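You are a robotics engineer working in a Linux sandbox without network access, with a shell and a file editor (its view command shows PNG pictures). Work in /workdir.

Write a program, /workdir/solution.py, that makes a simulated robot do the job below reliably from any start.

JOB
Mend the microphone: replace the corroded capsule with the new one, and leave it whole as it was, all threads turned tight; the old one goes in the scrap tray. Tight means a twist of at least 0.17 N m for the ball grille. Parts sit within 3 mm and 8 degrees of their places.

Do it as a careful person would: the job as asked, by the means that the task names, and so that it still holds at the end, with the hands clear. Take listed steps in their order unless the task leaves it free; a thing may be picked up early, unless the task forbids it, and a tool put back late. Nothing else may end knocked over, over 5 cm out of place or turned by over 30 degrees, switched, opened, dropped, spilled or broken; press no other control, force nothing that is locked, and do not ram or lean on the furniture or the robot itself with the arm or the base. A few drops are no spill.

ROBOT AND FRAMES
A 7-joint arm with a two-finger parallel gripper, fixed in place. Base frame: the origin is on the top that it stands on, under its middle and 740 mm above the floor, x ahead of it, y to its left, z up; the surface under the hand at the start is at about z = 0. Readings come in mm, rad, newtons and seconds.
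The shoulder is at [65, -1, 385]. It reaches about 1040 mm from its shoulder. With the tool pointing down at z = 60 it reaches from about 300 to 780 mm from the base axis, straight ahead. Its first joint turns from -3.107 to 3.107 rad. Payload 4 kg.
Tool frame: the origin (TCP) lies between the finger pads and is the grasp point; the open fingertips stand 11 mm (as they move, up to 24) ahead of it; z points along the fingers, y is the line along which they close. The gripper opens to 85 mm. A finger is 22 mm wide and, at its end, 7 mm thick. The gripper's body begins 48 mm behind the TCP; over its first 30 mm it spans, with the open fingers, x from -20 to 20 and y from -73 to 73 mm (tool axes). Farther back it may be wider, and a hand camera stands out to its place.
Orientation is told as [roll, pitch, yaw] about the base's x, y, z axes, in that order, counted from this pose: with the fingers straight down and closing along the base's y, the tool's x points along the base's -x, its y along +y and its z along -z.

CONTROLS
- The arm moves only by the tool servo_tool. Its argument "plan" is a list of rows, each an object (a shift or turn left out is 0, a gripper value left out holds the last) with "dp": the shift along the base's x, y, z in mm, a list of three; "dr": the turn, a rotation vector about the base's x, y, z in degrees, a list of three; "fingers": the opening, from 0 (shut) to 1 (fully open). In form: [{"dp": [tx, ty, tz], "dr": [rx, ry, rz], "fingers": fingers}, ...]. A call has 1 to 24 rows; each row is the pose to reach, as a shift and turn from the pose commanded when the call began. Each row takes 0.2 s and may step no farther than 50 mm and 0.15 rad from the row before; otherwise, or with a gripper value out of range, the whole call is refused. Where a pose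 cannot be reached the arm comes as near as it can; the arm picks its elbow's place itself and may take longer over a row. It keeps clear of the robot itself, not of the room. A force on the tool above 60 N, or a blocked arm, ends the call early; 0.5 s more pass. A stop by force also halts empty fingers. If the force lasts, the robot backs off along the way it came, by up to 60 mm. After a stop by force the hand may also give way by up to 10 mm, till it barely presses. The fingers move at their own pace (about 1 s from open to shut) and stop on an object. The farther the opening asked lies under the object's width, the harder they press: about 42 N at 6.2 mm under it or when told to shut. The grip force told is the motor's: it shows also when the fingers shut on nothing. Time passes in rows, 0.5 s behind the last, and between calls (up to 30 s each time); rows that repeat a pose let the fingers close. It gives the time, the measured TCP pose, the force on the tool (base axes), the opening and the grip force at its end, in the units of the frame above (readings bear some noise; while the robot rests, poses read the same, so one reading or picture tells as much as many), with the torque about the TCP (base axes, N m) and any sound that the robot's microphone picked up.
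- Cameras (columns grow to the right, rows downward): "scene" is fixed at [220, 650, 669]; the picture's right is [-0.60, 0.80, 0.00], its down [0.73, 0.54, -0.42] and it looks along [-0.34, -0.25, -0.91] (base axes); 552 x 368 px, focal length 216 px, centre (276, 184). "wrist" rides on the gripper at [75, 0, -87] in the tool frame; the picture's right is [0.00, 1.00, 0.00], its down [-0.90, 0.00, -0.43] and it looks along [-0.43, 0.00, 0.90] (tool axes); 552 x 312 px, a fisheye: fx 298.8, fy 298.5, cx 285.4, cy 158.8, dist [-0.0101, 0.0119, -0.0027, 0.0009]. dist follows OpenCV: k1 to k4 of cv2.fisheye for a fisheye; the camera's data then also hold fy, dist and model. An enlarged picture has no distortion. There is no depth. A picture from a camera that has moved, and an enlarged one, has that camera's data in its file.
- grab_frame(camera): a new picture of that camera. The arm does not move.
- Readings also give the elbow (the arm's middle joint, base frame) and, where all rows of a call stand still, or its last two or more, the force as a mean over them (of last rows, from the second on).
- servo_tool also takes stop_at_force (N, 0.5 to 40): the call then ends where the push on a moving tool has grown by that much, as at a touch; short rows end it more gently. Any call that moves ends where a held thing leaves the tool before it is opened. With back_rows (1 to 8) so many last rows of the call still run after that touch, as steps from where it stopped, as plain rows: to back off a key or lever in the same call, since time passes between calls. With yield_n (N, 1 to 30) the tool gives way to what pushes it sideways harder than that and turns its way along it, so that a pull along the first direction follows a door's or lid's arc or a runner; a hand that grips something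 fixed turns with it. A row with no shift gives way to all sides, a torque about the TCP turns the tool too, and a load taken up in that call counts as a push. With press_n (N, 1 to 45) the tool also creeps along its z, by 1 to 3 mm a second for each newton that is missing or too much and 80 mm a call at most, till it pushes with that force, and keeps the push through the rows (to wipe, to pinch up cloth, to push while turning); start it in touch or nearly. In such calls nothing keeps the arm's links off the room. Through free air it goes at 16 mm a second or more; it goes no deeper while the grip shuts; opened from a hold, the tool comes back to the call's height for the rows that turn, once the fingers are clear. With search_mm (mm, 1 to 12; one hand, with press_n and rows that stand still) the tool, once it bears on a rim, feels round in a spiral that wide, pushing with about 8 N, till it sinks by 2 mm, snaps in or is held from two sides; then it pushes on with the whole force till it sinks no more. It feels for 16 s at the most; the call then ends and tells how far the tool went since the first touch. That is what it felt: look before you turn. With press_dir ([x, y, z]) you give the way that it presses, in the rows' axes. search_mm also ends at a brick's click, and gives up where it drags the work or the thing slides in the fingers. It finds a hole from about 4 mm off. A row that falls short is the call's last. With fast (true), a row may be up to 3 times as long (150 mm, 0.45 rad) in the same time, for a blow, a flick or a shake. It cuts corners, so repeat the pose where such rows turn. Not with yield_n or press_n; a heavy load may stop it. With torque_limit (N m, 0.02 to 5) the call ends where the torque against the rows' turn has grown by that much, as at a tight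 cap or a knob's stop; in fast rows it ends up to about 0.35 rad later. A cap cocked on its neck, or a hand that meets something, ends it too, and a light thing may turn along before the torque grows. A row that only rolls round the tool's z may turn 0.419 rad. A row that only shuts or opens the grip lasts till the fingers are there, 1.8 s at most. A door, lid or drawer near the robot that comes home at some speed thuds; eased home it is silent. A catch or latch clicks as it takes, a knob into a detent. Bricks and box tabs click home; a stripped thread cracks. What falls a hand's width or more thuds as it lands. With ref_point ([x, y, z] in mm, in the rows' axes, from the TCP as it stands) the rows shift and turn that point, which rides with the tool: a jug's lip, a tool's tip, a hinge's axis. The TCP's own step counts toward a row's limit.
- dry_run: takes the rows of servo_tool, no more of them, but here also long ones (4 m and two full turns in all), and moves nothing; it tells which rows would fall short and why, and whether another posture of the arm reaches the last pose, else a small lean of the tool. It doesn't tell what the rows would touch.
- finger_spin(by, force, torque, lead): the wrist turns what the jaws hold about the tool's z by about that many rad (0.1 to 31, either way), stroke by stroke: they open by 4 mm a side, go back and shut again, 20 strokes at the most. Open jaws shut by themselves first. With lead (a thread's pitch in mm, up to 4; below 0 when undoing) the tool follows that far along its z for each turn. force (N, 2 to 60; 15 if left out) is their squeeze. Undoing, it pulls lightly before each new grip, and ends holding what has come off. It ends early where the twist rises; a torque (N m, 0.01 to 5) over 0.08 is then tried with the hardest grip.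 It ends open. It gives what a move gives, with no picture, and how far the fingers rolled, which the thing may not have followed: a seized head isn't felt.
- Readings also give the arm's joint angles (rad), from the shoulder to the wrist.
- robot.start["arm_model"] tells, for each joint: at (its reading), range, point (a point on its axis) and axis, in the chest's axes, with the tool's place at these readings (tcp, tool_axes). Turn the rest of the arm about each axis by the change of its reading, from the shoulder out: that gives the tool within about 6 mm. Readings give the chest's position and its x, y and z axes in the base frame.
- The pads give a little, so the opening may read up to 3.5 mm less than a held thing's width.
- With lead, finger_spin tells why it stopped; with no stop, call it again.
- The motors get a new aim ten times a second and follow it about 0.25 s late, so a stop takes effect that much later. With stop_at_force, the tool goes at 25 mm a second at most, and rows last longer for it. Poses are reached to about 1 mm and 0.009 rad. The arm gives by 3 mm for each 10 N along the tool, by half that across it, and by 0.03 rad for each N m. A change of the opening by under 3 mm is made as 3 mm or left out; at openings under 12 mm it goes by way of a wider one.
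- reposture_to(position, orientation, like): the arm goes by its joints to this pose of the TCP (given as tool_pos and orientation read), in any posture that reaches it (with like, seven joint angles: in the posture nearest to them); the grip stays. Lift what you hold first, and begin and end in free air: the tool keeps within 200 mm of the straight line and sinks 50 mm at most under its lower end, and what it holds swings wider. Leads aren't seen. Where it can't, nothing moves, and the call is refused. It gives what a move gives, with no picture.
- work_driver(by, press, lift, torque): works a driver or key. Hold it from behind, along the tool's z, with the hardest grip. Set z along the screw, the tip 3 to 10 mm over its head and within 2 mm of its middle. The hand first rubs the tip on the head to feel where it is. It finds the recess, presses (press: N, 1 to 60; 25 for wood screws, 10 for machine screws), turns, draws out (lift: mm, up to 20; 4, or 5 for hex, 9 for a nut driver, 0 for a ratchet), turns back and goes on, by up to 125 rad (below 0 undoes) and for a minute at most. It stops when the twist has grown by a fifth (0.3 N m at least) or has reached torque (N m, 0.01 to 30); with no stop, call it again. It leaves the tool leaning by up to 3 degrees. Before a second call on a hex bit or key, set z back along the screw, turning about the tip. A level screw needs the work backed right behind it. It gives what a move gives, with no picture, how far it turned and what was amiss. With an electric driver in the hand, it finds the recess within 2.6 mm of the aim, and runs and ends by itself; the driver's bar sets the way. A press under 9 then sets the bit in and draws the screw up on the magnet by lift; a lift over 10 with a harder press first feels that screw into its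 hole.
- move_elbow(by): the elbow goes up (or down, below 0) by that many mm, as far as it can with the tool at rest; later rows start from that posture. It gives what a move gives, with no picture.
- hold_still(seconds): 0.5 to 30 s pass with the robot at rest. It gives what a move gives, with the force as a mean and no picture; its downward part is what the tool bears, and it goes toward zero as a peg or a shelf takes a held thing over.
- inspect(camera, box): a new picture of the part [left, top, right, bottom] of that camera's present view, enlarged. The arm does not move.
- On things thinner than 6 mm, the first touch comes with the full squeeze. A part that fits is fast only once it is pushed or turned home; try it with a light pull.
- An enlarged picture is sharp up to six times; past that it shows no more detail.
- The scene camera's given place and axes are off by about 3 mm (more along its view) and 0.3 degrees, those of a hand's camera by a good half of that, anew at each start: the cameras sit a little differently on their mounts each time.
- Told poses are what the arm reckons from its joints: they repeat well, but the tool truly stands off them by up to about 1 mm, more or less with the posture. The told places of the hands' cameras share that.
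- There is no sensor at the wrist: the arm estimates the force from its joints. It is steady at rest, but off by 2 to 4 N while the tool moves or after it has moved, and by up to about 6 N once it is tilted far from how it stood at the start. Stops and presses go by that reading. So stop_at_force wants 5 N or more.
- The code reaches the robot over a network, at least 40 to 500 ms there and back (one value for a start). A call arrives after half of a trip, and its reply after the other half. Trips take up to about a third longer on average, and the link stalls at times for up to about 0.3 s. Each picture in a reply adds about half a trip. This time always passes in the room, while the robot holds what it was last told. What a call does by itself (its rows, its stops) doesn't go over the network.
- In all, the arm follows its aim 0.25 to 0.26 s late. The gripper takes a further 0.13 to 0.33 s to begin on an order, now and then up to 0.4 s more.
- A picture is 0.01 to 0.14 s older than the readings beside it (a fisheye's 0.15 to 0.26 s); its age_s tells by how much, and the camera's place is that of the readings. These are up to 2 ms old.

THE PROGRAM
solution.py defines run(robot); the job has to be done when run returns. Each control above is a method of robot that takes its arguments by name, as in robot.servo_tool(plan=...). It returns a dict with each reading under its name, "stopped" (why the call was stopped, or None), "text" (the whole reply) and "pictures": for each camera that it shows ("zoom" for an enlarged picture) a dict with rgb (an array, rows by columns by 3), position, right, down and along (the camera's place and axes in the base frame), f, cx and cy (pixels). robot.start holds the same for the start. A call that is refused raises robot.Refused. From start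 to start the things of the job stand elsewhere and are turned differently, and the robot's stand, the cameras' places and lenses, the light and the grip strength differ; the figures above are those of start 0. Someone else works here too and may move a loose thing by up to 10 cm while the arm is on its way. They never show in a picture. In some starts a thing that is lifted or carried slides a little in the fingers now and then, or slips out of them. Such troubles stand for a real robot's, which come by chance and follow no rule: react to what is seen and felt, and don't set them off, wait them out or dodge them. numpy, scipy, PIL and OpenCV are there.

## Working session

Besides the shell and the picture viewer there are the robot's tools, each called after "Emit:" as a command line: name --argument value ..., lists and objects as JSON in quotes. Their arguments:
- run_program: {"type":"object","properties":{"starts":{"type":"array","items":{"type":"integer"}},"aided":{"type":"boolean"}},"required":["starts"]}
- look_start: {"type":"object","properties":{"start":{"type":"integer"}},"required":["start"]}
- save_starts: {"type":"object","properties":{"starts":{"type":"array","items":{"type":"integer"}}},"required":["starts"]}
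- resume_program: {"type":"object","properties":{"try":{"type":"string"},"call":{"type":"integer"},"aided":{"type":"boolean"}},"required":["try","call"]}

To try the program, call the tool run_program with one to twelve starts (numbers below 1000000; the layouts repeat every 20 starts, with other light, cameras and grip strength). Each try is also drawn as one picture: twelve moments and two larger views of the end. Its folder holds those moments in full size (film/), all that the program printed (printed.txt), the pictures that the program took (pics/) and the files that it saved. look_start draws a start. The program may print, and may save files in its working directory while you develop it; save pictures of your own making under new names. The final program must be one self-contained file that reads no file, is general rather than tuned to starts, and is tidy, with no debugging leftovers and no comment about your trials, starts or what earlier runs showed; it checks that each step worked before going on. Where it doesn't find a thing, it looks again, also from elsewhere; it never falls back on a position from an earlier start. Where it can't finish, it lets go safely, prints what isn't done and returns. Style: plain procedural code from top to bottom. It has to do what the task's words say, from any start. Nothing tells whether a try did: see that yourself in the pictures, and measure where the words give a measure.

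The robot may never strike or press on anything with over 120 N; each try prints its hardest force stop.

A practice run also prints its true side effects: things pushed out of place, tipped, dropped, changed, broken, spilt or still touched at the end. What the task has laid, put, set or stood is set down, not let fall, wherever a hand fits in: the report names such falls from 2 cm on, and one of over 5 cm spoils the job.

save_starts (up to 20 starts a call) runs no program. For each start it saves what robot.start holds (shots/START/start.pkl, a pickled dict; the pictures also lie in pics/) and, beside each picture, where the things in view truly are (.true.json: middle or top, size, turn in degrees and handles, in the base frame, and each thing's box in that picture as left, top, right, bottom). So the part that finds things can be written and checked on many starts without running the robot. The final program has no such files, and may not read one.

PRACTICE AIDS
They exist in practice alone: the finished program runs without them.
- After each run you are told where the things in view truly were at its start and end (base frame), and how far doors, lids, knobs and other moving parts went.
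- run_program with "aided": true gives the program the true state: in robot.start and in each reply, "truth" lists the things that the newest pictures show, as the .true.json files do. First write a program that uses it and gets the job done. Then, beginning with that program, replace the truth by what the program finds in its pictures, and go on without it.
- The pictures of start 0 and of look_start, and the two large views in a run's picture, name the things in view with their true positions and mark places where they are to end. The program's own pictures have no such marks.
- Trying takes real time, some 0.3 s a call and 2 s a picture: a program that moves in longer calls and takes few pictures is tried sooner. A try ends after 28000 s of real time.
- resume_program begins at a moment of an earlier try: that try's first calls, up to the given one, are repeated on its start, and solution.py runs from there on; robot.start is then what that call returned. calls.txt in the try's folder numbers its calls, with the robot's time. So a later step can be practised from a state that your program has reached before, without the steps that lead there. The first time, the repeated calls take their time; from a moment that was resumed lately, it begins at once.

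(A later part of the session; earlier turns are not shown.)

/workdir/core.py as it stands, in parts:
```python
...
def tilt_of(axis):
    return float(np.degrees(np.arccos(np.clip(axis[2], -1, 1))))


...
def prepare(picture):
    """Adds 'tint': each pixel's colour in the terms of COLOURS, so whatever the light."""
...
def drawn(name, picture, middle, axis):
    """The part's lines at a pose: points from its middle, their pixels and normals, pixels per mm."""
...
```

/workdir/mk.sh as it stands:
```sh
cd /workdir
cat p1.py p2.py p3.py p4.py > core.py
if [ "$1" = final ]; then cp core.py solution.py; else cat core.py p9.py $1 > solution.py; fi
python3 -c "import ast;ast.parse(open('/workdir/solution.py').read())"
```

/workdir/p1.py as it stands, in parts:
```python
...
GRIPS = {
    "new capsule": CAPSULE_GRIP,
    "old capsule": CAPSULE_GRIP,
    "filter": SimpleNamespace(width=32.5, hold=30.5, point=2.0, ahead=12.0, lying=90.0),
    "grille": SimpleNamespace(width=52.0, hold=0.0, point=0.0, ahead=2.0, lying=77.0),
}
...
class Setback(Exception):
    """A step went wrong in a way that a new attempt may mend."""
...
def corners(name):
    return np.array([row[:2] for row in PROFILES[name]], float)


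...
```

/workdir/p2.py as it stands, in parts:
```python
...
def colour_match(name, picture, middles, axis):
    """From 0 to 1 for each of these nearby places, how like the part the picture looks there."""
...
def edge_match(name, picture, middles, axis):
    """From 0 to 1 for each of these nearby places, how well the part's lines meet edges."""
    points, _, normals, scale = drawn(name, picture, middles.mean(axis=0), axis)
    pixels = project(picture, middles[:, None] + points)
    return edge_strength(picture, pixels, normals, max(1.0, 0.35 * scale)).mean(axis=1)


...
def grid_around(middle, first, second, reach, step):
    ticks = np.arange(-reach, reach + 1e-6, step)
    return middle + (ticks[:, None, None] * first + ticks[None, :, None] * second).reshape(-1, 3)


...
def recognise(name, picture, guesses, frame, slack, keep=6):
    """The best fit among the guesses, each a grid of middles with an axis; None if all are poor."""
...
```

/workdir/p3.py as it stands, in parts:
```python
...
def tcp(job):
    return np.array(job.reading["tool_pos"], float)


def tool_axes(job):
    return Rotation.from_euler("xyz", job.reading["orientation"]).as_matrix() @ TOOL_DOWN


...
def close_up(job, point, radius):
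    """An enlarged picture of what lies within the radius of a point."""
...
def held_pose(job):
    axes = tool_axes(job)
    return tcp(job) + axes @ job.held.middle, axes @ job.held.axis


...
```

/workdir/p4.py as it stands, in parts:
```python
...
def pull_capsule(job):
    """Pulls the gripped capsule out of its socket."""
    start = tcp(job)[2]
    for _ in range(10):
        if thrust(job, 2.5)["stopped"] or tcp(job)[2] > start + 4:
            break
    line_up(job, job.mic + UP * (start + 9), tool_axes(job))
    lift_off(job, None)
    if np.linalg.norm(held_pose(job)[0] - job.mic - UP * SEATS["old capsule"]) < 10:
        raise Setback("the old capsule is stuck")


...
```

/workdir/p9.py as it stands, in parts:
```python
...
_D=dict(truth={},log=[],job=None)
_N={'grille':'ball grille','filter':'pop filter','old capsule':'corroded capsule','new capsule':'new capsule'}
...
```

```bash
cd /workdir; cat runs/016_start0/printed.txt; ls runs/016_start0 runs/016_start0/pics; cat runs/016_start0/calls.txt | head -170 | cut -c1-150
```

```text
#0 t0 find_microphone [] q [ 1.46  0.35 -0.02  1.46  0.01  1.33  1.66]
   see#2 grille  [ 99.39 568.1  146.57] tilt 0.0 sh 0.99 col 0.95 | true ([100.0, 570.0, 145.0], 0)
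   see#4 grille  [100.21 567.26 144.04] tilt 0.0 sh 0.92 col 0.97 | true ([100.0, 570.0, 145.0], 0)
   see#6 grille  [ 99.37 568.88 143.41] tilt 0.0 sh 0.88 col 0.97 | true ([100.0, 570.0, 145.0], 0)
   see#8 grille  [100.07 569.96 143.61] tilt 0.0 sh 0.85 col 0.95 | true ([100.0, 570.0, 145.0], 0)
   see#10 grille  [100.97 567.93 144.05] tilt 0.0 sh 0.90 col 0.93 | true ([100.0, 570.0, 145.0], 0)
   see#12 grille  [100.48 568.3  146.07] tilt 0.0 sh 0.97 col 0.92 | true ([100.0, 570.0, 145.0], 0)
   see#14 grille  [100.55 569.27 144.7 ] tilt 0.0 sh 0.91 col 0.97 | true ([100.0, 570.0, 145.0], 0)
   see#16 grille  [ 99.4  569.4  146.11] tilt 0.0 sh 0.90 col 0.98 | true ([100.0, 570.0, 145.0], 0)
   see#18 grille  [ 99.39 568.27 145.28] tilt 0.0 sh 0.91 col 0.94 | true ([100.0, 570.0, 145.0], 0)
   calib [100.02 568.79   0.  ] [-0.49 -0.46  1.26] [-0.19 -0.15 -0.04]
   tray [189.44 816.34   0.  ]
   cand new capsule [([220.0, 394.0, 12.0], 150, 90, 0.76), ([65.0, 569.0, 18.0], 0, 0, 0.71)]
#18 t27 remove_grille [] q [ 1.26  0.93 -0.4   1.12  0.35  1.16  2.2 ]
   see#22 grille  [100.03 568.72 145.  ] tilt 0.0 sh 0.96 col 0.97 | true ([100.0, 570.0, 145.0], 0)
   #29 t119 finger_spin  |  -12.758 [100.0, 569.7, 149.4] [-0.6, -0.2, -1.3] 64.0
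   #30 t156 finger_spin it has come off its thread and is still held |  -6.283 [100.6, 570.1, 157.5] [-0.4, 0.0, -1.2] 51.1
   see#32 grille HELD [100.19 571.02 191.77] tilt 27.0 sh 0.89 col 0.73 | true ([100.0, 570.0, 192.0], 2)
#32 t158 set_down [] q [ 1.06  1.02 -0.95  1.3   0.82  1.22  2.79]
   spot [230. 594.   0.] 74 -27
   see#39 grille HELD [230.33 594.76  42.17] tilt 15.7 sh 0.87 col 0.81 | true ([230.0, 596.0, 43.0], 29)
#43 t177 remove_filter [] q [ 1.24  0.98 -0.08  1.44  0.12  0.54 -0.09]
   see#47 filter  [100.45 569.37 143.  ] tilt 0.0 sh 1.00 col 0.99 | true ([100.0, 570.0, 143.0], 0)
   see#54 filter HELD [100.33 568.29 171.47] tilt 4.4 sh 1.00 col 0.75 | true ([100.0, 571.0, 174.0], 1)
#54 t190 set_down [] q [ 1.41  0.84 -0.16  1.32  0.15  1.   -0.1 ]
   spot [-25. 534.   0.] 99 0
   see#60 filter HELD [-25.67 533.89  27.11] tilt 1.3 sh 1.00 col 0.81 | true ([-26.0, 535.0, 28.0], 1)
#64 t202 scrap_old_capsule [] q [ 1.61  0.94 -0.18  1.63  0.3   0.5  -0.25]
   see#68 old capsule  [100.12 568.91 130.5 ] tilt 0.0 sh 0.91 col 0.84 | true ([100.0, 570.0, 131.0], 0)
   #78 t221 servo_tool  | pop  [100.5, 570.9, 159.7] [-0.3, 1.6, 1.8] 23.4
   see#84 old capsule HELD [ 99.76 563.23 139.98] tilt 14.8 sh 0.81 col 0.76 | true ([100.0, 569.0, 152.0], 10)
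#84 t227 put_in_tray [] q [ 1.38  0.86 -0.21  1.34  0.2   0.96 -0.14]
   see#90 old capsule HELD [190.29 820.43  50.46] tilt 16.7 sh 0.88 col 0.59 | true ([190.0, 823.0, 53.0], 20)
#93 t239 survey [] q [ 1.35  1.27 -0.16  0.85  0.25  0.51 -0.13]
   tray [191.66 820.41   0.  ]
   see#108 old capsule HELD [190.22 826.43  40.31] tilt 19.1 sh 0.95 col 0.56 | true ([190.0, 828.0, 42.0], 20)
#111 t272 survey [] q [ 1.24  1.32 -0.35  0.76  0.24  0.59  0.26]
   tray [185.12 822.66   0.  ]
   see#126 old capsule HELD [194.53 830.78  36.08] tilt 33.6 sh 0.95 col 0.57 | true ([194.0, 832.0, 38.0], 34)
Stopped: the scrap tray cannot be found. Not done: put the old capsule in the tray, fit the new capsule, put the pop filter back, screw the grille tight.
#129 t304 regroup [] q [ 1.65  1.3   0.16  0.96  0.92  0.45 -1.52]
#130 t306 set_down [] q [ 1.64  1.24  0.14  0.98  0.91  0.47 -1.48]
   spot [-25. 639.   0.] 98 3
   see#136 old capsule HELD [-25.27 631.57  21.52] tilt 15.1 sh 0.95 col 0.73 | true ([-26.0, 633.0, 23.0], 15)
#140 t318 survey [] q [ 1.52  1.25 -0.52  0.9   0.54  1.16 -0.25]
   tray [191.16 823.42   0.  ]
   spot [200. 489.   0.] 74 3
   see#155 old capsule HELD [199.25 482.8   22.54] tilt 13.9 sh 0.93 col 0.73 | true ([199.0, 485.0, 24.0], 14)
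The hand could not withdraw: the arm cannot get there.
cpu 15
runs/016_start0:
calls.txt
film
film.png
log.pkl
pics
printed.txt
solution.py

runs/016_start0/pics:
000_scene.json
000_scene.png
000_wrist.json
000_wrist.png
002_zoom.json
002_zoom.png
004_wrist.json
004_wrist.png
007_wrist.json
007_wrist.png
009_wrist.json
009_wrist.png
012_wrist.json
012_wrist.png
014_zoom.json
014_zoom.png
017_zoom.json
017_zoom.png
019_zoom.json
019_zoom.png
022_zoom.json
022_zoom.png
028_zoom.json
028_zoom.png
041_zoom.json
041_zoom.png
047_wrist.json
047_wrist.png
049_zoom.json
049_zoom.png
058_zoom.json
058_zoom.png
066_zoom.json
066_zoom.png
071_wrist.json
071_wrist.png
073_zoom.json
073_zoom.png
082_zoom.json
082_zoom.png
099_zoom.json
099_zoom.png
104_wrist.json
104_wrist.png
106_zoom.json
106_zoom.png
114_wrist.json
114_wrist.png
116_wrist.json
116_wrist.png
118_wrist.json
118_wrist.png
121_wrist.json
121_wrist.png
124_wrist.json
124_wrist.png
126_zoom.json
126_zoom.png
134_wrist.json
134_wrist.png
136_wrist.json
136_wrist.png
139_wrist.json
139_wrist.png
141_wrist.json
141_wrist.png
144_wrist.json
144_wrist.png
146_zoom.json
146_zoom.png
155_wrist.json
155_wrist.png
157_zoom.json
157_zoom.png
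166_wrist.json
166_wrist.png
168_wrist.json
168_wrist.png
170_wrist.json
170_wrist.png
173_wrist.json
173_wrist.png
176_wrist.json
176_wrist.png
178_zoom.json
178_zoom.png
1 2.6 s servo_tool
2 2.7 s inspect
3 4.1 s servo_tool
4 4.2 s grab_frame
5 7.5 s servo_tool
6 7.6 s grab_frame
7 11.0 s servo_tool
8 11.1 s grab_frame
9 14.4 s servo_tool
10 14.5 s grab_frame
11 16.3 s servo_tool
12 16.4 s inspect
13 19.8 s servo_tool
14 19.9 s inspect
15 23.3 s servo_tool
16 23.4 s inspect
17 26.7 s servo_tool
18 26.9 s inspect
19 34.2 s servo_tool
20 35.2 s servo_tool
21 39.5 s servo_tool
22 39.5 s inspect
23 41.1 s servo_tool
24 42.1 s servo_tool
25 43.2 s servo_tool
26 44.3 s servo_tool
27 46.5 s servo_tool
28 48.4 s servo_tool
29 119.4 s finger_spin
30 156.1 s finger_spin
31 158.1 s servo_tool
32 158.2 s inspect
33 159.8 s servo_tool
34 165.2 s servo_tool
35 167.0 s servo_tool
36 168.8 s servo_tool
37 168.9 s grab_frame
38 170.6 s servo_tool
39 170.7 s inspect
40 172.4 s servo_tool
41 173.8 s servo_tool
42 175.0 s servo_tool
43 176.6 s servo_tool
44 177.8 s servo_tool
45 179.9 s servo_tool
46 181.5 s servo_tool
47 181.6 s inspect
48 183.0 s servo_tool
49 184.0 s servo_tool
50 185.0 s servo_tool
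51 187.2 s servo_tool
52 188.8 s servo_tool
53 190.4 s servo_tool
54 190.5 s inspect
55 191.9 s servo_tool
56 193.5 s servo_tool
57 195.1 s servo_tool
58 195.2 s grab_frame
59 196.9 s servo_tool
60 197.0 s inspect
61 198.3 s servo_tool
62 199.7 s servo_tool
63 201.1 s servo_tool
64 202.5 s servo_tool
65 203.8 s servo_tool
66 205.9 s servo_tool
67 207.5 s servo_tool
68 207.6 s inspect
69 208.9 s servo_tool
70 209.9 s servo_tool
71 210.9 s servo_tool
72 211.9 s servo_tool
73 214.1 s servo_tool
74 215.9 s servo_tool
75 216.9 s servo_tool
76 217.9 s servo_tool
77 218.9 s servo_tool
78 220.7 s servo_tool
79 221.7 s servo_tool
80 222.7 s servo_tool
81 223.7 s servo_tool
82 224.7 s servo_tool
83 226.7 s servo_tool
84 226.8 s inspect
85 228.2 s servo_tool
86 230.3 s servo_tool
87 231.3 s servo_tool
88 231.4 s grab_frame
89 233.5 s servo_tool
90 233.6 s inspect
91 236.5 s servo_tool
92 237.7 s servo_tool
93 238.9 s servo_tool
94 240.9 s servo_tool
95 242.9 s servo_tool
96 247.1 s servo_tool
97 247.2 s grab_frame
98 250.5 s servo_tool
99 250.6 s grab_frame
100 253.9 s servo_tool
101 254.0 s grab_frame
102 257.2 s servo_tool
103 257.4 s grab_frame
104 262.6 s servo_tool
105 264.8 s servo_tool
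106 264.9 s grab_frame
107 267.0 s servo_tool
108 267.1 s inspect
109 269.5 s servo_tool
110 270.7 s servo_tool
111 271.9 s servo_tool
112 273.9 s servo_tool
113 275.9 s servo_tool
114 279.9 s servo_tool
115 280.0 s grab_frame
116 283.2 s servo_tool
117 283.3 s grab_frame
118 286.6 s servo_tool
119 286.7 s grab_frame
120 290.0 s servo_tool
121 290.1 s grab_frame
122 295.2 s servo_tool
123 297.6 s servo_tool
124 297.7 s grab_frame
125 299.9 s servo_tool
126 300.0 s inspect
127 302.1 s servo_tool
128 303.3 s servo_tool
129 304.5 s servo_tool
130 305.9 s servo_tool
131 307.4 s servo_tool
132 310.6 s servo_tool
133 312.0 s servo_tool
134 312.1 s grab_frame
135 313.8 s servo_tool
136 313.9 s inspect
137 315.2 s servo_tool
138 316.3 s servo_tool
139 317.4 s servo_tool
140 318.4 s servo_tool
141 320.6 s servo_tool
142 322.0 s servo_tool
143 326.6 s servo_tool
144 326.8 s grab_frame
145 330.0 s servo_tool
146 330.1 s grab_frame
147 333.4 s servo_tool
148 333.5 s grab_frame
149 336.8 s servo_tool
150 336.9 s grab_frame
151 341.9 s servo_tool
152 344.6 s servo_tool
153 344.7 s grab_frame
154 346.4 s servo_tool
155 346.4 s inspect
156 347.7 s servo_tool
157 348.7 s servo_tool
158 349.7 s servo_tool
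159 350.7 s servo_tool
```

View /workdir/runs/016_start0/film.png

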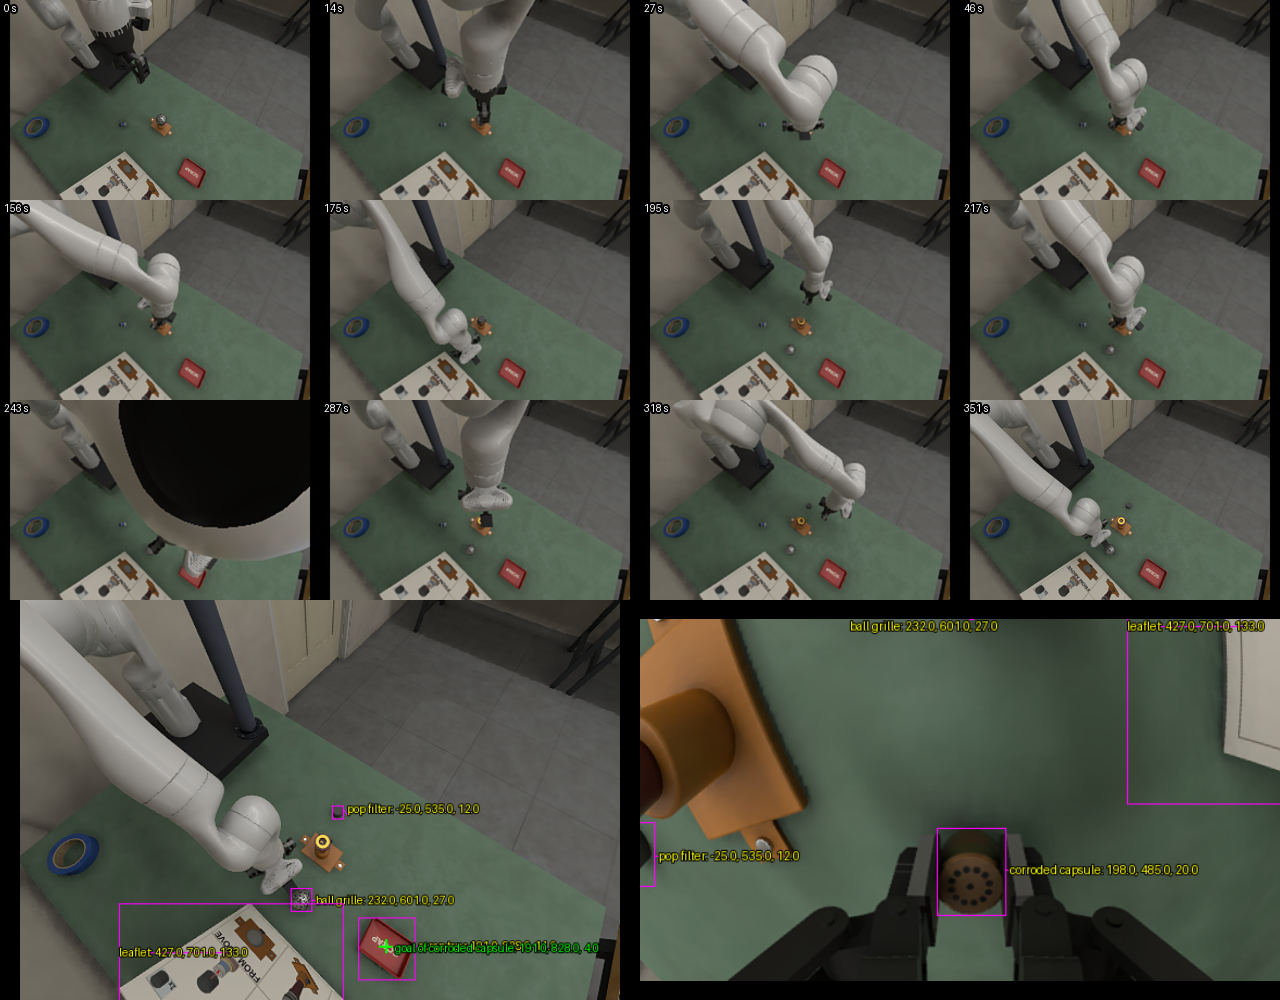

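```bash
cd /workdir; cat dev.py; cat > vlog.py <<'E'
import sys,pickle,numpy as np,cv2,importlib
import core as m
def draw(e,size=380,res=None,refit=False):
    pic=m.prepare(dict(e['pic'])); r=e['res'] if not refit else res
    im=pic['rgb'].copy(); h,w=im.shape[:2]; s=size/max(h,w)
    im=cv2.resize(im,None,fx=s,fy=s,interpolation=cv2.INTER_AREA if s<1 else cv2.INTER_CUBIC)
    im=(255*(im/255.)**0.7).astype(np.uint8)
    raw=im.copy()
    if r is not None:
        _,px,_,_=m.drawn(e['name'],pic,r.middle,r.axis)
        for p in px: cv2.circle(im,(int(round((p[0]+.5)*s*4)),int(round((p[1]+.5)*s*4))),4,(255,0,255),-1,cv2.LINE_AA,2)
    out=np.zeros((size,size,3),np.uint8); out[:im.shape[0],:im.shape[1]]=im[:size,:size]
    cv2.putText(out,'#%d %s %s'%(e['n'],e['name'],'' if r is None else '%.2f %.2f t%.0f'%(r.share,r.colour,m.tilt_of(r.axis))),(3,14),0,0.45,(255,255,0),1,cv2.LINE_AA)
    return out
def sheet(ims,cols,out):
    while len(ims)%cols: ims.append(np.zeros_like(ims[0]))
    cv2.imwrite(out,np.vstack([np.hstack(ims[i:i+cols]) for i in range(0,len(ims),cols)])[...,::-1])
def load(run):
    import glob
    return pickle.load(open(glob.glob('/workdir/runs/%03d_*/log.pkl'%int(run))[0],'rb'))
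if __name__=='__main__':
    L=load(sys.argv[1]); ns=[int(a) for a in sys.argv[2:]]
    ims=[draw(e,420) for e in L if e['name']!='map' and (e['n'] in ns if ns else e['n']>20)]
    sheet(ims,min(3,len(ims)) if len(ims)<10 else 4,'/tmp/v.png')
E
python3 vlog.py 16 32 39 54 60 68 84 90 126 155
```

```text
import json,pickle,glob
import numpy as np, cv2
def load(f):
    c={a:(np.array(b) if isinstance(b,list) else b) for a,b in json.load(open(f[:-3]+'json')).items()}
    c['rgb']=cv2.imread(f)[...,::-1].copy(); return c
def overlay(m,pic,name,c,a,sc=1.0,gamma=0.7,im=None,col=(255,255,0)):
    if im is None:
        im=np.clip(255*(pic['rgb']/255.)**gamma,0,255).astype(np.uint8); im=cv2.resize(im,None,fx=sc,fy=sc,interpolation=cv2.INTER_CUBIC)
    A=m.axes_around(a); P,T=m.outline(name,A@(pic['position']-c))
    for u,v in (m.project(pic,c+P@A)+0.5)*sc-0.5: cv2.circle(im,(int(u*16),int(v*16)),16,col,-1,cv2.LINE_AA,4)
    return im
def sheet(ims,out,cols=3):
    h=max(i.shape[0] for i in ims); w=max(i.shape[1] for i in ims); rows=-(-len(ims)//cols)
    W=np.zeros((h*rows,w*cols,3),np.uint8)
    for k,i in enumerate(ims): W[h*(k//cols):h*(k//cols)+i.shape[0],w*(k%cols):w*(k%cols)+i.shape[1]]=i
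    cv2.imwrite(out,W[...,::-1])
```

View /tmp/v.png

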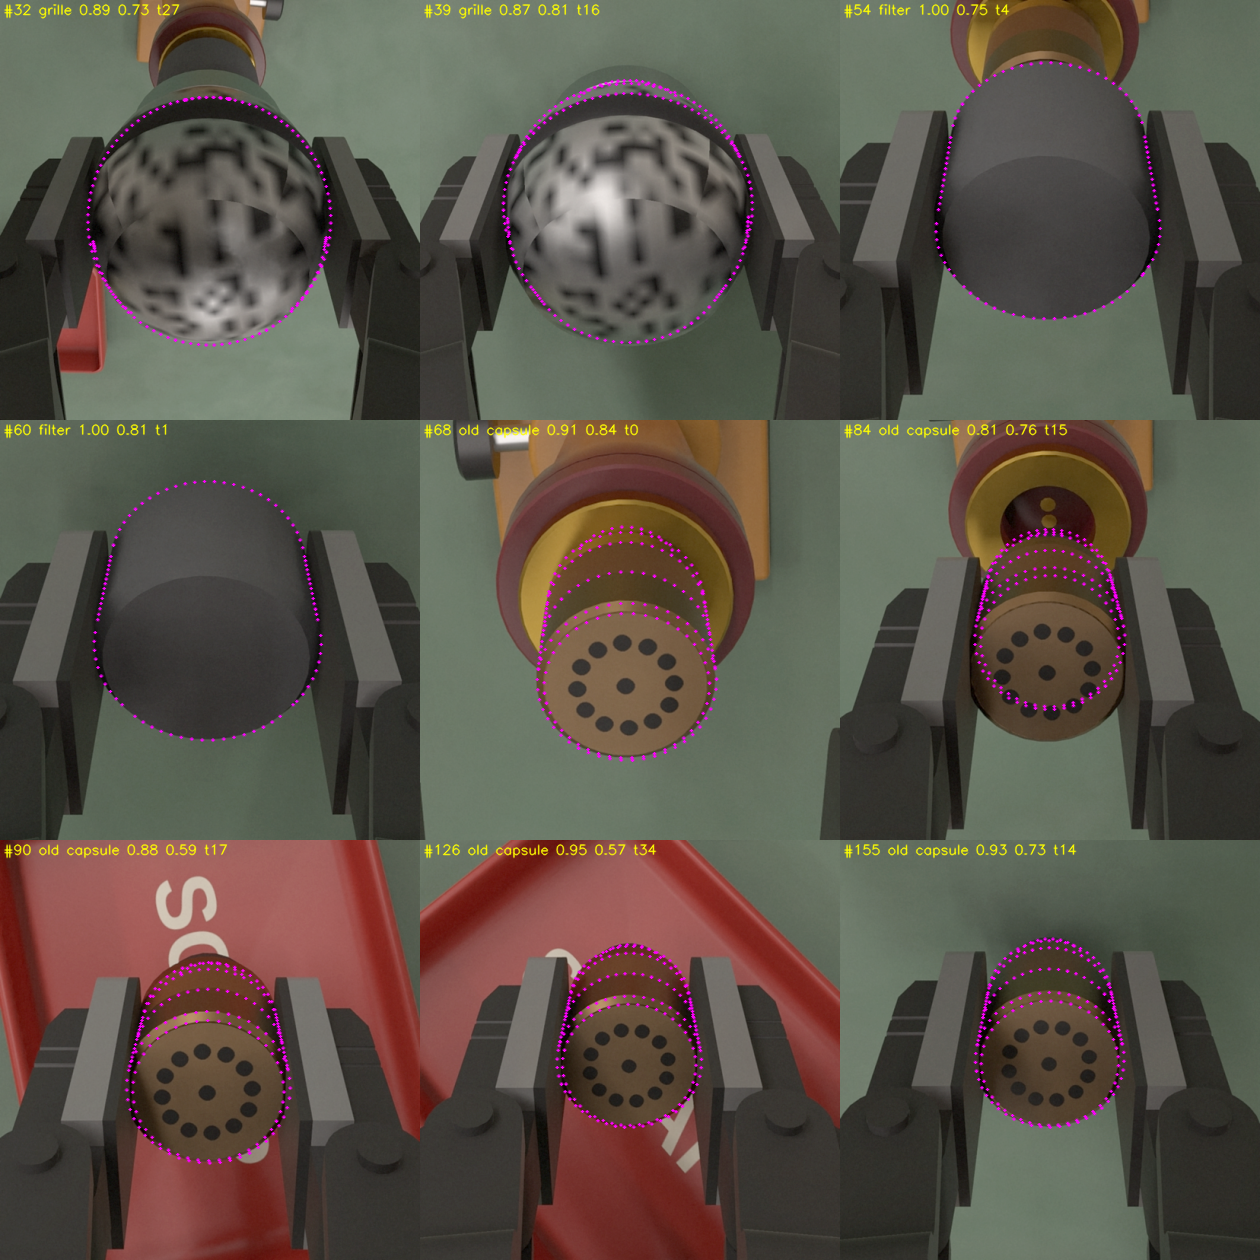

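```bash
cd /workdir; cat > /tmp/a.py <<'E'
import sys; sys.path.insert(0,'/workdir')
from vlog import *
np.set_printoptions(precision=2,suppress=True,linewidth=200)
L=load(16)
for e in L:
    if e['n'] in (32,39,84,90) and e['name']!='map':
        print(e['n'],e['truth'],e['pic']['f'],e['pic']['rgb'].shape)
        r=m.recognise(e['name'],m.prepare(dict(e['pic'])),e['guesses'],e['frame'],e['slack'],keep=9)
        print(r)
        pic=m.prepare(dict(e['pic']))
        for g,a in e['guesses']:
            r=m.recognise(e['name'],pic,[(g,a)],e['frame'],e['slack'],keep=9)
            sc=m.colour_match(e['name'],pic,g,a)+0.5*m.edge_match(e['name'],pic,g,a)
            print('  ',round(m.tilt_of(a)),round(sc.max(),2),r and (r.middle,round(m.tilt_of(r.axis),1),round(r.share,2),round(float(r.colour),2),round(float(r.score),2)))
E
python3 /tmp/a.py; ls runs; ls runs/011_start0/pics runs/012_start0/pics | head -80
```

```text
32 {'name': 'ball grille', 'centre': [100.0, 570.0, 192.0], 'size': [52.0, 52.0, 54.0], 'yaw': -77.0, 'tilt': 2, 'foot_top_z': [163.0, 220.0]} 686.8 (552, 552, 3)
namespace(middle=array([100.53, 569.5 , 191.39]), axis=array([0.  , 0.05, 1.  ]), share=0.9065040650406504, colour=np.float64(0.6557833481360391), score=np.float64(1.802672028561305))
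   1 1.01 (array([100.53, 569.5 , 191.39]), 3.0, 0.91, 0.66, 1.8)
   8 1.02 (array([100.33, 571.86, 189.3 ]), 7.4, 0.81, 0.72, 1.69)
   8 0.94 (array([100.28, 571.3 , 190.34]), 8.0, 0.84, 0.63, 1.68)
   16 1.08 (array([100.41, 569.33, 192.13]), 17.1, 0.85, 0.75, 1.75)
   16 0.95 None
   25 1.08 (array([100.18, 571.05, 191.72]), 27.1, 0.9, 0.73, 1.77)
   25 0.94 (array([ 98.66, 581.62, 182.4 ]), 24.2, 0.68, 0.64, 1.43)
   35 1.05 (array([100.05, 571.03, 191.67]), 31.7, 0.88, 0.72, 1.74)
   35 0.93 (array([ 99.01, 580.31, 184.01]), 32.8, 0.64, 0.65, 1.38)
39 {'name': 'ball grille', 'centre': [230.0, 596.0, 43.0], 'size': [52.0, 52.0, 54.0], 'yaw': 82.0, 'tilt': 29, 'foot_top_z': [6.0, 81.0]} 705.2 (552, 552, 3)
namespace(middle=array([230.33, 594.76,  42.17]), axis=array([-0.07, -0.26,  0.96]), share=0.8736842105263158, colour=np.float64(0.8137509822845459), score=np.float64(1.8581082697339386))
   0 1.13 (array([229.98, 592.62,  42.05]), 0.2, 0.85, 0.77, 1.75)
   8 1.11 (array([229.98, 592.45,  40.4 ]), 7.5, 0.84, 0.78, 1.75)
   8 1.13 (array([229.93, 593.81,  44.11]), 5.3, 0.79, 0.8, 1.71)
   16 1.13 (array([230.36, 595.21,  39.47]), 19.9, 0.84, 0.82, 1.78)
   16 1.14 (array([230.33, 594.76,  42.17]), 15.7, 0.87, 0.81, 1.86)
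   25 1.13 (array([230.16, 593.18,  42.78]), 22.9, 0.77, 0.8, 1.66)
   25 1.11 (array([229.9 , 592.59,  40.36]), 23.9, 0.73, 0.8, 1.65)
   35 1.12 (array([230.03, 594.17,  44.2 ]), 35.4, 0.78, 0.81, 1.71)
   35 1.04 (array([230.19, 594.53,  41.27]), 31.5, 0.8, 0.75, 1.73)
84 {'name': 'corroded capsule', 'centre': [100.0, 569.0, 152.0], 'size': [24.0, 24.0, 37.0], 'yaw': -88.0, 'tilt': 10, 'foot_top_z': [131.0, 172.0]} 1009.4 (552, 552, 3)
namespace(middle=array([ 99.76, 563.23, 139.98]), axis=array([0.02, 0.25, 0.97]), share=0.8181818181818182, colour=np.float64(0.7622140049934387), score=np.float64(1.8902916565085905))
   0 0.98 (array([ 99.39, 560.65, 141.91]), 1.3, 0.76, 0.61, 1.65)
   8 1.04 (array([ 99.6 , 562.96, 142.61]), 8.7, 0.78, 0.72, 1.78)
   8 0.94 (array([ 99.45, 562.75, 143.2 ]), 7.7, 0.81, 0.58, 1.71)
   16 1.1 (array([ 99.76, 563.23, 139.98]), 14.8, 0.82, 0.76, 1.89)
   16 0.94 (array([ 99.44, 561.42, 141.31]), 15.7, 0.78, 0.61, 1.67)
   25 1.11 (array([ 99.98, 568.11, 148.28]), 25.7, 0.84, 0.73, 1.87)
   25 0.92 (array([100.65, 574.43, 139.72]), 22.8, 0.75, 0.61, 1.61)
   35 1.09 (array([ 99.17, 558.2 , 149.63]), 35.1, 0.7, 0.69, 1.48)
   35 0.88 (array([ 99.79, 563.26, 142.26]), 35.8, 0.63, 0.58, 1.34)
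90 {'name': 'corroded capsule', 'centre': [190.0, 823.0, 53.0], 'size': [24.0, 24.0, 37.0], 'yaw': -93.0, 'tilt': 20, 'foot_top_z': [32.0, 75.0]} 1009.4 (552, 552, 3)
namespace(middle=array([190.28, 820.43,  50.49]), axis=array([-0.05, -0.28,  0.96]), share=0.8795811518324608, colour=np.float64(0.5899509571784164), score=np.float64(1.847136275677544))
   30 0.93 (array([190.35, 821.31,  47.18]), 29.1, 0.72, 0.61, 1.56)
   22 0.97 (array([190.38, 821.36,  46.51]), 20.2, 0.87, 0.55, 1.79)
   38 0.95 (array([190.26, 821.68,  44.73]), 40.0, 0.71, 0.58, 1.51)
   14 1.08 (array([190.28, 820.43,  50.49]), 16.7, 0.88, 0.59, 1.85)
   46 0.92 (array([190.11, 821.05,  40.95]), 46.9, 0.71, 0.58, 1.5)
   5 1.09 (array([189.32, 817.44,  47.26]), 6.3, 0.72, 0.77, 1.68)
   55 0.88 (array([190.67, 824.14,  49.69]), 56.8, 0.59, 0.57, 1.27)
   5 1.11 (array([189.24, 814.  ,  47.  ]), 5.0, 0.71, 0.78, 1.58)
   65 0.85 (array([189.89, 819.8 ,  41.08]), 63.3, 0.6, 0.54, 1.24)
002_start0
003_start3
004_start0
005_start0
006_start0
007_start0
008_start1
009_start1
010_start0
011_start0
012_start0
013_start0
014_start0
015_start0
016_start0
runs/011_start0/pics:
142_wrist.json
142_wrist.png
144_wrist.json
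144_wrist.png
160_wrist.json
160_wrist.png
171_wrist.json
171_wrist.png
178_wrist.json
178_wrist.png
182_zoom.json
182_zoom.png
183_wrist.json
183_wrist.png
186_zoom.json
186_zoom.png
192_zoom.json
192_zoom.png
198_wrist.json
198_wrist.png
201_wrist.json
201_wrist.png
205_wrist.json
205_wrist.png
209_wrist.json
209_wrist.png
213_wrist.json
213_wrist.png
218_wrist.json
218_wrist.png
221_wrist.json
221_wrist.png

runs/012_start0/pics:
172_wrist.json
172_wrist.png
175_wrist.json
175_wrist.png
184_wrist.json
184_wrist.png
195_wrist.json
195_wrist.png
```

```bash
cd /workdir; cat > p8.py <<'E'


# ---------------------------------------------------------------- truth-driven held pose (data collection)
def check_held(job):
    held=job.held; name=held.name
    middle,axis=held_pose(job); axes=tool_axes(job)
    pic=close_up(job,middle,corners(name).max()+14)
    t=_D['truth'].get(_N[name])
    _D['log'].append(dict(name=name,kind='held',pic={k:v for k,v in pic.items() if k!='tint'},res=SimpleNamespace(middle=middle,axis=axis,share=0,colour=0),truth=t,n=job.robot.n,tcp=tcp(job),axes=axes,held=True,hid=id(held),w=job.reading['gripper_width']))
    if t is None or job.reading['gripper_width']<GRIPS[name].width-5 or np.linalg.norm(t['centre']-middle)>30:
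        print('   LOST',name,t,job.reading['gripper_width'])
        job.held=None; job.places.pop(name,None); raise Setback('slipped')
    d=axes.T@(np.array(t['centre'])-middle)
    print('   held#%d'%job.robot.n,name,'d(tool)',d,'tilt %.1f true %d'%(tilt_of(axis),t['tilt']),'w',job.reading['gripper_width'])
    if np.linalg.norm(d[[0,2]])>2.0:
        held.middle=held.middle+d*[1,0,1]; print('   SLID')
    tl=tilt_of(axis); tl=min(tl,180-tl) if t['tilt']<=90 else tl
    if abs(tl-t['tilt'])>3:
        best=None
        for a in np.arange(-45,46,1.0):
            ax=Rotation.from_rotvec(axes[:,1]*np.radians(a)).apply(axis)
            if abs(tilt_of(ax)-t['tilt'])<0.8:
                m,_=held_pose(job)
                s=edge_match(name,pic,grid_around(m,axes[:,0],axes[:,2],2,0.5),ax).max()-abs(a)*0.003
                if best is None or s>best[0]: best=(s,ax,a)
        if best: held.axis=axes.T@best[1]; print('   TURNED',best[2])
E
sed -i 's/if thrust(job, 2.5)\["stopped"\] or tcp(job)\[2\] > start + 4:/if nudge(job, (UP + 0.15 * level(bearing(job.mic))) * 2.5)["stopped"] or tcp(job)[2] > start + 3:/' p4.py
sh mk.sh p8.py
```

```text
(no output)
```

Emit:
run_program --starts '[0,1,2]' --aided true

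```text
start 0: the program ran to its end; ended at 529 s after 242 calls; force stops 0; side effects: none; picture: runs/017_start0/film.png
truly, at the start (base frame, mm): new capsule middle [223.0, 393.0, 12.0], turned -44.0 degrees; ball grille middle [100.0, 570.0, 145.0], turned -90.0 degrees; scrap tray top [191.0, 823.0, 4.0], turned -87.0 degrees
truly, at the end (base frame, mm): ball grille middle [100.0, 570.0, 145.0], turned 93.0 degrees; corroded capsule middle [175.0, 793.0, 16.0], turned -14.0 degrees; scrap tray top [191.0, 823.0, 4.0], turned -86.0 degrees; scrap tray middle [191.0, 823.0, 11.0], turned -86.0 degrees; leaflet middle [427.0, 701.0, 133.0], turned -94.0 degrees
 t349 fit_filter [] q [ 1.37  0.84 -0.24  1.32  0.21  1.01 -0.15]
#177 t349 pick_up ['filter'] q [ 1.37  0.84 -0.24  1.32  0.21  1.01 -0.15]
   grip filter straight (73, 0) bearing 73
   see#181 filter  [230.15 562.18  11.29] tilt 1.9 sh 1.00 col 0.99 | true ([230.0, 564.0, 12.0], 0)
   held#186 filter d(tool) [ 1.95 -0.13 -0.01] tilt 0.0 true 0 w 29.7
#187 t362 bring_over ['new capsule'] q [ 1.19  1.08 -0.16  1.29  0.2   0.78 -0.14]
   #188 t364 servo_tool stopped in row 8: the held thing left the tool; the commanded pose is now the measured one |   [230.6, 562.3, 213.7] [-0.1, -1.9, -1.7] 29.7
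   held#189 filter d(tool) [ 1.88 -1.02 -0.  ] tilt 0.1 true 0 w 29.7
   see#192 new capsule HELD [ 99.85 568.73 130.5 ] tilt 0.0 sh 0.93 col 0.80 | true ([100.0, 570.0, 131.0], 0)
   held#193 filter d(tool) [ 1.52 -0.2   1.09] tilt 0.2 true 0 w 29.7
   held#195 filter d(tool) [ 1.51 -0.8   0.89] tilt 0.3 true 0 w 29.7
   held#201 filter d(tool) [ 1.74 -0.68 -0.7 ] tilt 0.2 true 0 w 32.5
   sink over -0.7 [ 99.6 568.6 156. ] [-0.4, -0.7, 0.0]
   see#206 filter  [ 99.42 568.72 142.32] tilt 0.6 sh 1.00 col 0.98 | true ([99.0, 570.0, 143.0], 0)
#206 t381 fit_grille [] q [ 1.36  0.82 -0.26  1.31  0.22  1.03 -0.15]
#206 t381 pick_up ['grille'] q [ 1.36  0.82 -0.26  1.31  0.22  1.03 -0.15]
   grip grille straight (99, 0) bearing 99
   see#210 grille  [-24.9  533.04  26.77] tilt 1.4 sh 0.87 col 0.92 | true ([-25.0, 534.0, 27.0], 0)
   held#217 grille d(tool) [ 1.02 -0.01 -0.  ] tilt 0.0 true 0 w 51.1
#218 t398 bring_over ['filter'] q [ 1.59  1.01 -0.24  1.5   0.33  0.67 -0.25]
   see#221 filter HELD [ 99.79 568.55 143.  ] tilt 0.0 sh 1.00 col 0.94 | true ([99.0, 570.0, 143.0], 0)
   held#222 grille d(tool) [ 1.33 -1.11 -0.4 ] tilt 0.1 true 0 w 51.1
   held#224 grille d(tool) [ 1.57 -0.42 -0.8 ] tilt 0.1 true 0 w 51.1
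   held#227 grille d(tool) [ 1.49 -0.22  0.1 ] tilt 0.1 true 0 w 51.1
   sink over 3.1 [100.1 568.3 150.1] [0.0, -0.3, 0.7]
#227 t409 screw_on [] q [ 1.37  0.9  -0.25  1.36  0.24  0.92 -0.17]
   #228 t475 finger_spin  |  15.708 [100.0, 569.8, 149.7] [-0.6, -0.1, -0.7] 74.9
   #229 t514 finger_spin the twist at the wrist rose to the torque asked for |  3.159 [100.1, 569.3, 150.9] [-1.7, -1.2, -1.4] 75.2
   twist [0.53 1.09]
   see#239 grille  [ 99.85 568.56 145.03] tilt 0.5 sh 0.92 col 0.98 | true ([100.0, 570.0, 145.0], 0)
The grille holds a twist of 0.53 N m.
The microphone is mended.
#239 t525 regroup [] q [ 1.34  0.82 -0.29  1.32  0.25  1.04 -0.18]
cpu 19

start 1: the program ran to its end; ended at 740 s after 396 calls; force stops 0; side effects: none; picture: runs/017_start1/film.png
truly, at the start (base frame, mm): new capsule middle [698.0, 198.0, 12.0], turned 115.0 degrees; ball grille middle [580.0, 0.0, 145.0], turned 0.0 degrees; scrap tray top [487.0, 170.0, 4.0], turned -155.0 degrees; leaflet middle [598.0, 353.0, 133.0], turned -1.0 degrees; scrap tray middle [487.0, 170.0, 11.0], turned -155.0 degrees
truly, at the end (base frame, mm): pop filter middle [652.0, 129.0, 12.0], turned -122.0 degrees; new capsule middle [580.0, 0.0, 131.0], turned -147.0 degrees; ball grille middle [576.0, -125.0, 27.0], turned 174.0 degrees; corroded capsule middle [488.0, 169.0, 23.0], turned 19.0 degrees; scrap tray top [487.0, 170.0, 4.0], turned -155.0 degrees; leaflet middle [598.0, 353.0, 133.0], turned -1.0 degrees; scrap tray middle [487.0, 170.0, 11.0], turned -155.0 degrees
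.0, -336.0, 16.0], 180, 90, 0.61), ([767.0, -336.0, 16.0], 180, 90, 0.61)]
   grip filter turn None bearing 11
   grip filter any (-34, 0) bearing 11
   see#319 filter  [552.59  99.56  11.76] tilt 179.5 sh 1.00 col 0.93 | true ([551.0, 100.0, 12.0], 180)
   held#323 filter d(tool) [-1.74  0.77 -0.  ] tilt 180.0 true 180 w 30.8
#324 t620 set_down [] q [ 0.15  0.95 -0.07  1.66  0.11  0.53 -0.88]
   spot [652. 129.   0.] 12 0
   #326 t622 servo_tool stopped in row 1: the held thing left the tool; the commanded pose is now the measured one |   [566.6, 102.6, 106.2] [2.5, -1.4, 0.9] 30.8
   held#327 filter d(tool) [-1.8   0.47  1.09] tilt 179.9 true 180 w 30.8
   SLID
   held#331 filter d(tool) [-0.11  0.09 -0.8 ] tilt 179.5 true 180 w 30.8
#335 t632 pick_up ['filter'] q [ 0.08  1.1  -0.28  1.21  0.32  0.88 -0.2 ]
   grip filter turn (27, -45) bearing 12
Setback: the arm cannot get there.
#342 t642 regroup [] q [-0.09  1.03 -0.15  2.14  0.34 -0.75  0.21]
#346 t649 fit_filter [] q [-0.01  0.69 -0.41  1.18  0.27  1.33  0.13]
#346 t649 pick_up ['filter'] q [-0.01  0.69 -0.41  1.18  0.27  1.33  0.13]
   grip filter turn (27, -45) bearing 12
Setback: the arm cannot get there.
#352 t659 regroup [] q [-0.26  1.08 -0.39  2.14  0.15 -0.7   0.53]
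#356 t666 fit_filter [] q [ 0.09  0.66 -0.22  1.18  0.14  1.31  0.21]
#356 t666 pick_up ['filter'] q [ 0.09  0.66 -0.22  1.18  0.14  1.31  0.21]
   grip filter turn (27, -45) bearing 12
Setback: the arm cannot get there.
#362 t677 regroup [] q [-0.38  1.14 -0.56  2.14  0.   -0.7   0.79]
#366 t684 fit_filter [] q [ 0.18  0.62 -0.02  1.24  0.02  1.29  0.25]
#366 t684 pick_up ['filter'] q [ 0.18  0.62 -0.02  1.24  0.02  1.29  0.25]
   grip filter turn (27, -45) bearing 12
Setback: the arm cannot get there.
#372 t695 regroup [] q [-0.51  1.24 -0.76  2.13 -0.21 -0.72  1.12]
#376 t703 fit_filter [] q [ 0.3   0.62  0.18  1.24 -0.11  1.29  0.34]
#376 t703 pick_up ['filter'] q [ 0.3   0.62  0.18  1.24 -0.11  1.29  0.34]
   grip filter turn (27, -45) bearing 12
Setback: the arm cannot get there.
#382 t713 regroup [] q [-0.56  1.3  -0.84  2.13 -0.28 -0.75  1.26]
#386 t721 fit_filter [] q [ 0.35  0.62  0.27  1.26 -0.16  1.29  0.38]
#386 t721 pick_up ['filter'] q [ 0.35  0.62  0.27  1.26 -0.16  1.29  0.38]
   grip filter turn (27, -45) bearing 12
Setback: the arm cannot get there.
Stopped: all attempts failed. Not done: put the pop filter back, screw the grille tight.
#392 t731 regroup [] q [-0.61  1.35 -0.92  2.13 -0.35 -0.77  1.39]
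cpu 51

start 2: the program ran to its end; ended at 590 s after 261 calls; force stops 0; side effects: none; picture: runs/017_start2/film.png
truly, at the start (base frame, mm): new capsule middle [478.0, 108.0, 12.0], turned -50.0 degrees; ball grille middle [509.0, 226.0, 145.0], turned -135.0 degrees; scrap tray top [661.0, 243.0, 4.0], turned -54.0 degrees; leaflet middle [732.0, 11.0, 133.0], turned -145.0 degrees
truly, at the end (base frame, mm): ball grille middle [509.0, 226.0, 145.0], turned -3.0 degrees; corroded capsule middle [661.0, 245.0, 23.0], turned -140.0 degrees; scrap tray top [662.0, 244.0, 4.0], turned -54.0 degrees; scrap tray middle [662.0, 244.0, 11.0], turned -54.0 degrees; leaflet middle [732.0, 11.0, 133.0], turned -145.0 degrees
8.0 [510.6 227.3 172.6] [0.1, -0.1, 0.1]
#195 t407 bring_over ['new capsule'] q [ 0.31  0.69 -0.25  1.59  0.21  0.88 -0.17]
   see#198 new capsule HELD [509.75 226.75 130.5 ] tilt 0.0 sh 0.95 col 0.84 | true ([509.0, 226.0, 131.0], 0)
   held#199 filter d(tool) [ 0.31  0.47 -0.2 ] tilt 0.4 true 1 w 32.1
   held#201 filter d(tool) [ 0.45 -0.   -0.29] tilt 0.5 true 1 w 32.1
   held#207 filter d(tool) [0.84 0.1  0.01] tilt 0.3 true 0 w 32.1
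   sink over 0.0 [510.7 227.5 154.6] [0.3, 0.4, 2.0]
   see#212 filter  [512.75 228.75 145.67] tilt 2.6 sh 0.74 col 0.92 | true ([510.0, 226.0, 143.0], 0)
Setback: the filter does not sit right.
#212 t425 regroup [] q [ 0.31  0.69 -0.25  1.58  0.2   0.89 -0.16]
#215 t430 fit_filter [] q [ 0.3   0.54 -0.27  1.41  0.15  1.22 -0.12]
   see#219 filter  [512.75 228.75 145.75] tilt 2.1 sh 0.74 col 0.92 | true ([510.0, 226.0, 143.0], 0)
Setback: the filter does not sit right.
#219 t434 regroup [] q [ 0.31  0.69 -0.24  1.59  0.19  0.89 -0.15]
#222 t439 fit_filter [] q [ 0.3   0.54 -0.26  1.4   0.14  1.22 -0.11]
   see#226 filter  [509.75 226.78 140.87] tilt 2.3 sh 0.97 col 0.99 | true ([510.0, 226.0, 143.0], 0)
#226 t444 fit_grille [] q [ 0.31  0.69 -0.25  1.58  0.2   0.9  -0.16]
#226 t444 pick_up ['grille'] q [ 0.31  0.69 -0.25  1.58  0.2   0.9  -0.16]
   grip grille straight (87, 0) bearing 42
   see#230 grille  [446.27 342.9   26.9 ] tilt 0.6 sh 0.95 col 0.97 | true ([446.0, 342.0, 27.0], 0)
   held#236 grille d(tool) [-0.83  0.57  0.  ] tilt 0.0 true 0 w 51.7
#237 t463 bring_over ['filter'] q [ 0.5   1.01 -0.37  1.58  0.53  0.66  0.37]
   see#240 filter HELD [510.71 227.51 143.  ] tilt 0.0 sh 1.00 col 0.95 | true ([510.0, 226.0, 143.0], 0)
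   held#241 grille d(tool) [-0.52  0.17  0.1 ] tilt 0.3 true 0 w 51.7
   held#243 grille d(tool) [-0.71  0.31 -0.3 ] tilt 0.4 true 0 w 51.7
   held#247 grille d(tool) [-1.01  0.03  0.4 ] tilt 0.3 true 0 w 51.7
   sink over 3.4 [510.1 226.6 150.4] [0.6, 0.3, 1.0]
#247 t477 screw_on [] q [ 0.33  0.78 -0.22  1.62  0.23  0.77 -0.18]
   #248 t544 finger_spin  |  16.057 [509.7, 226.5, 149.0] [0.2, -0.8, 0.9] 64.4
   #249 t571 finger_spin the twist at the wrist rose to the torque asked for |  2.496 [509.0, 225.9, 148.9] [0.2, 0.2, -1.7] 64.0
   twist [0.62 0.74]
   see#258 grille  [510.23 227.45 146.18] tilt 0.8 sh 0.71 col 0.98 | true ([509.0, 226.0, 145.0], 0)
The grille holds a twist of 0.62 N m.
The microphone is mended.
#258 t586 regroup [] q [ 0.42  0.67 -0.08  1.58  0.07  0.89 -0.05]
cpu 23
```

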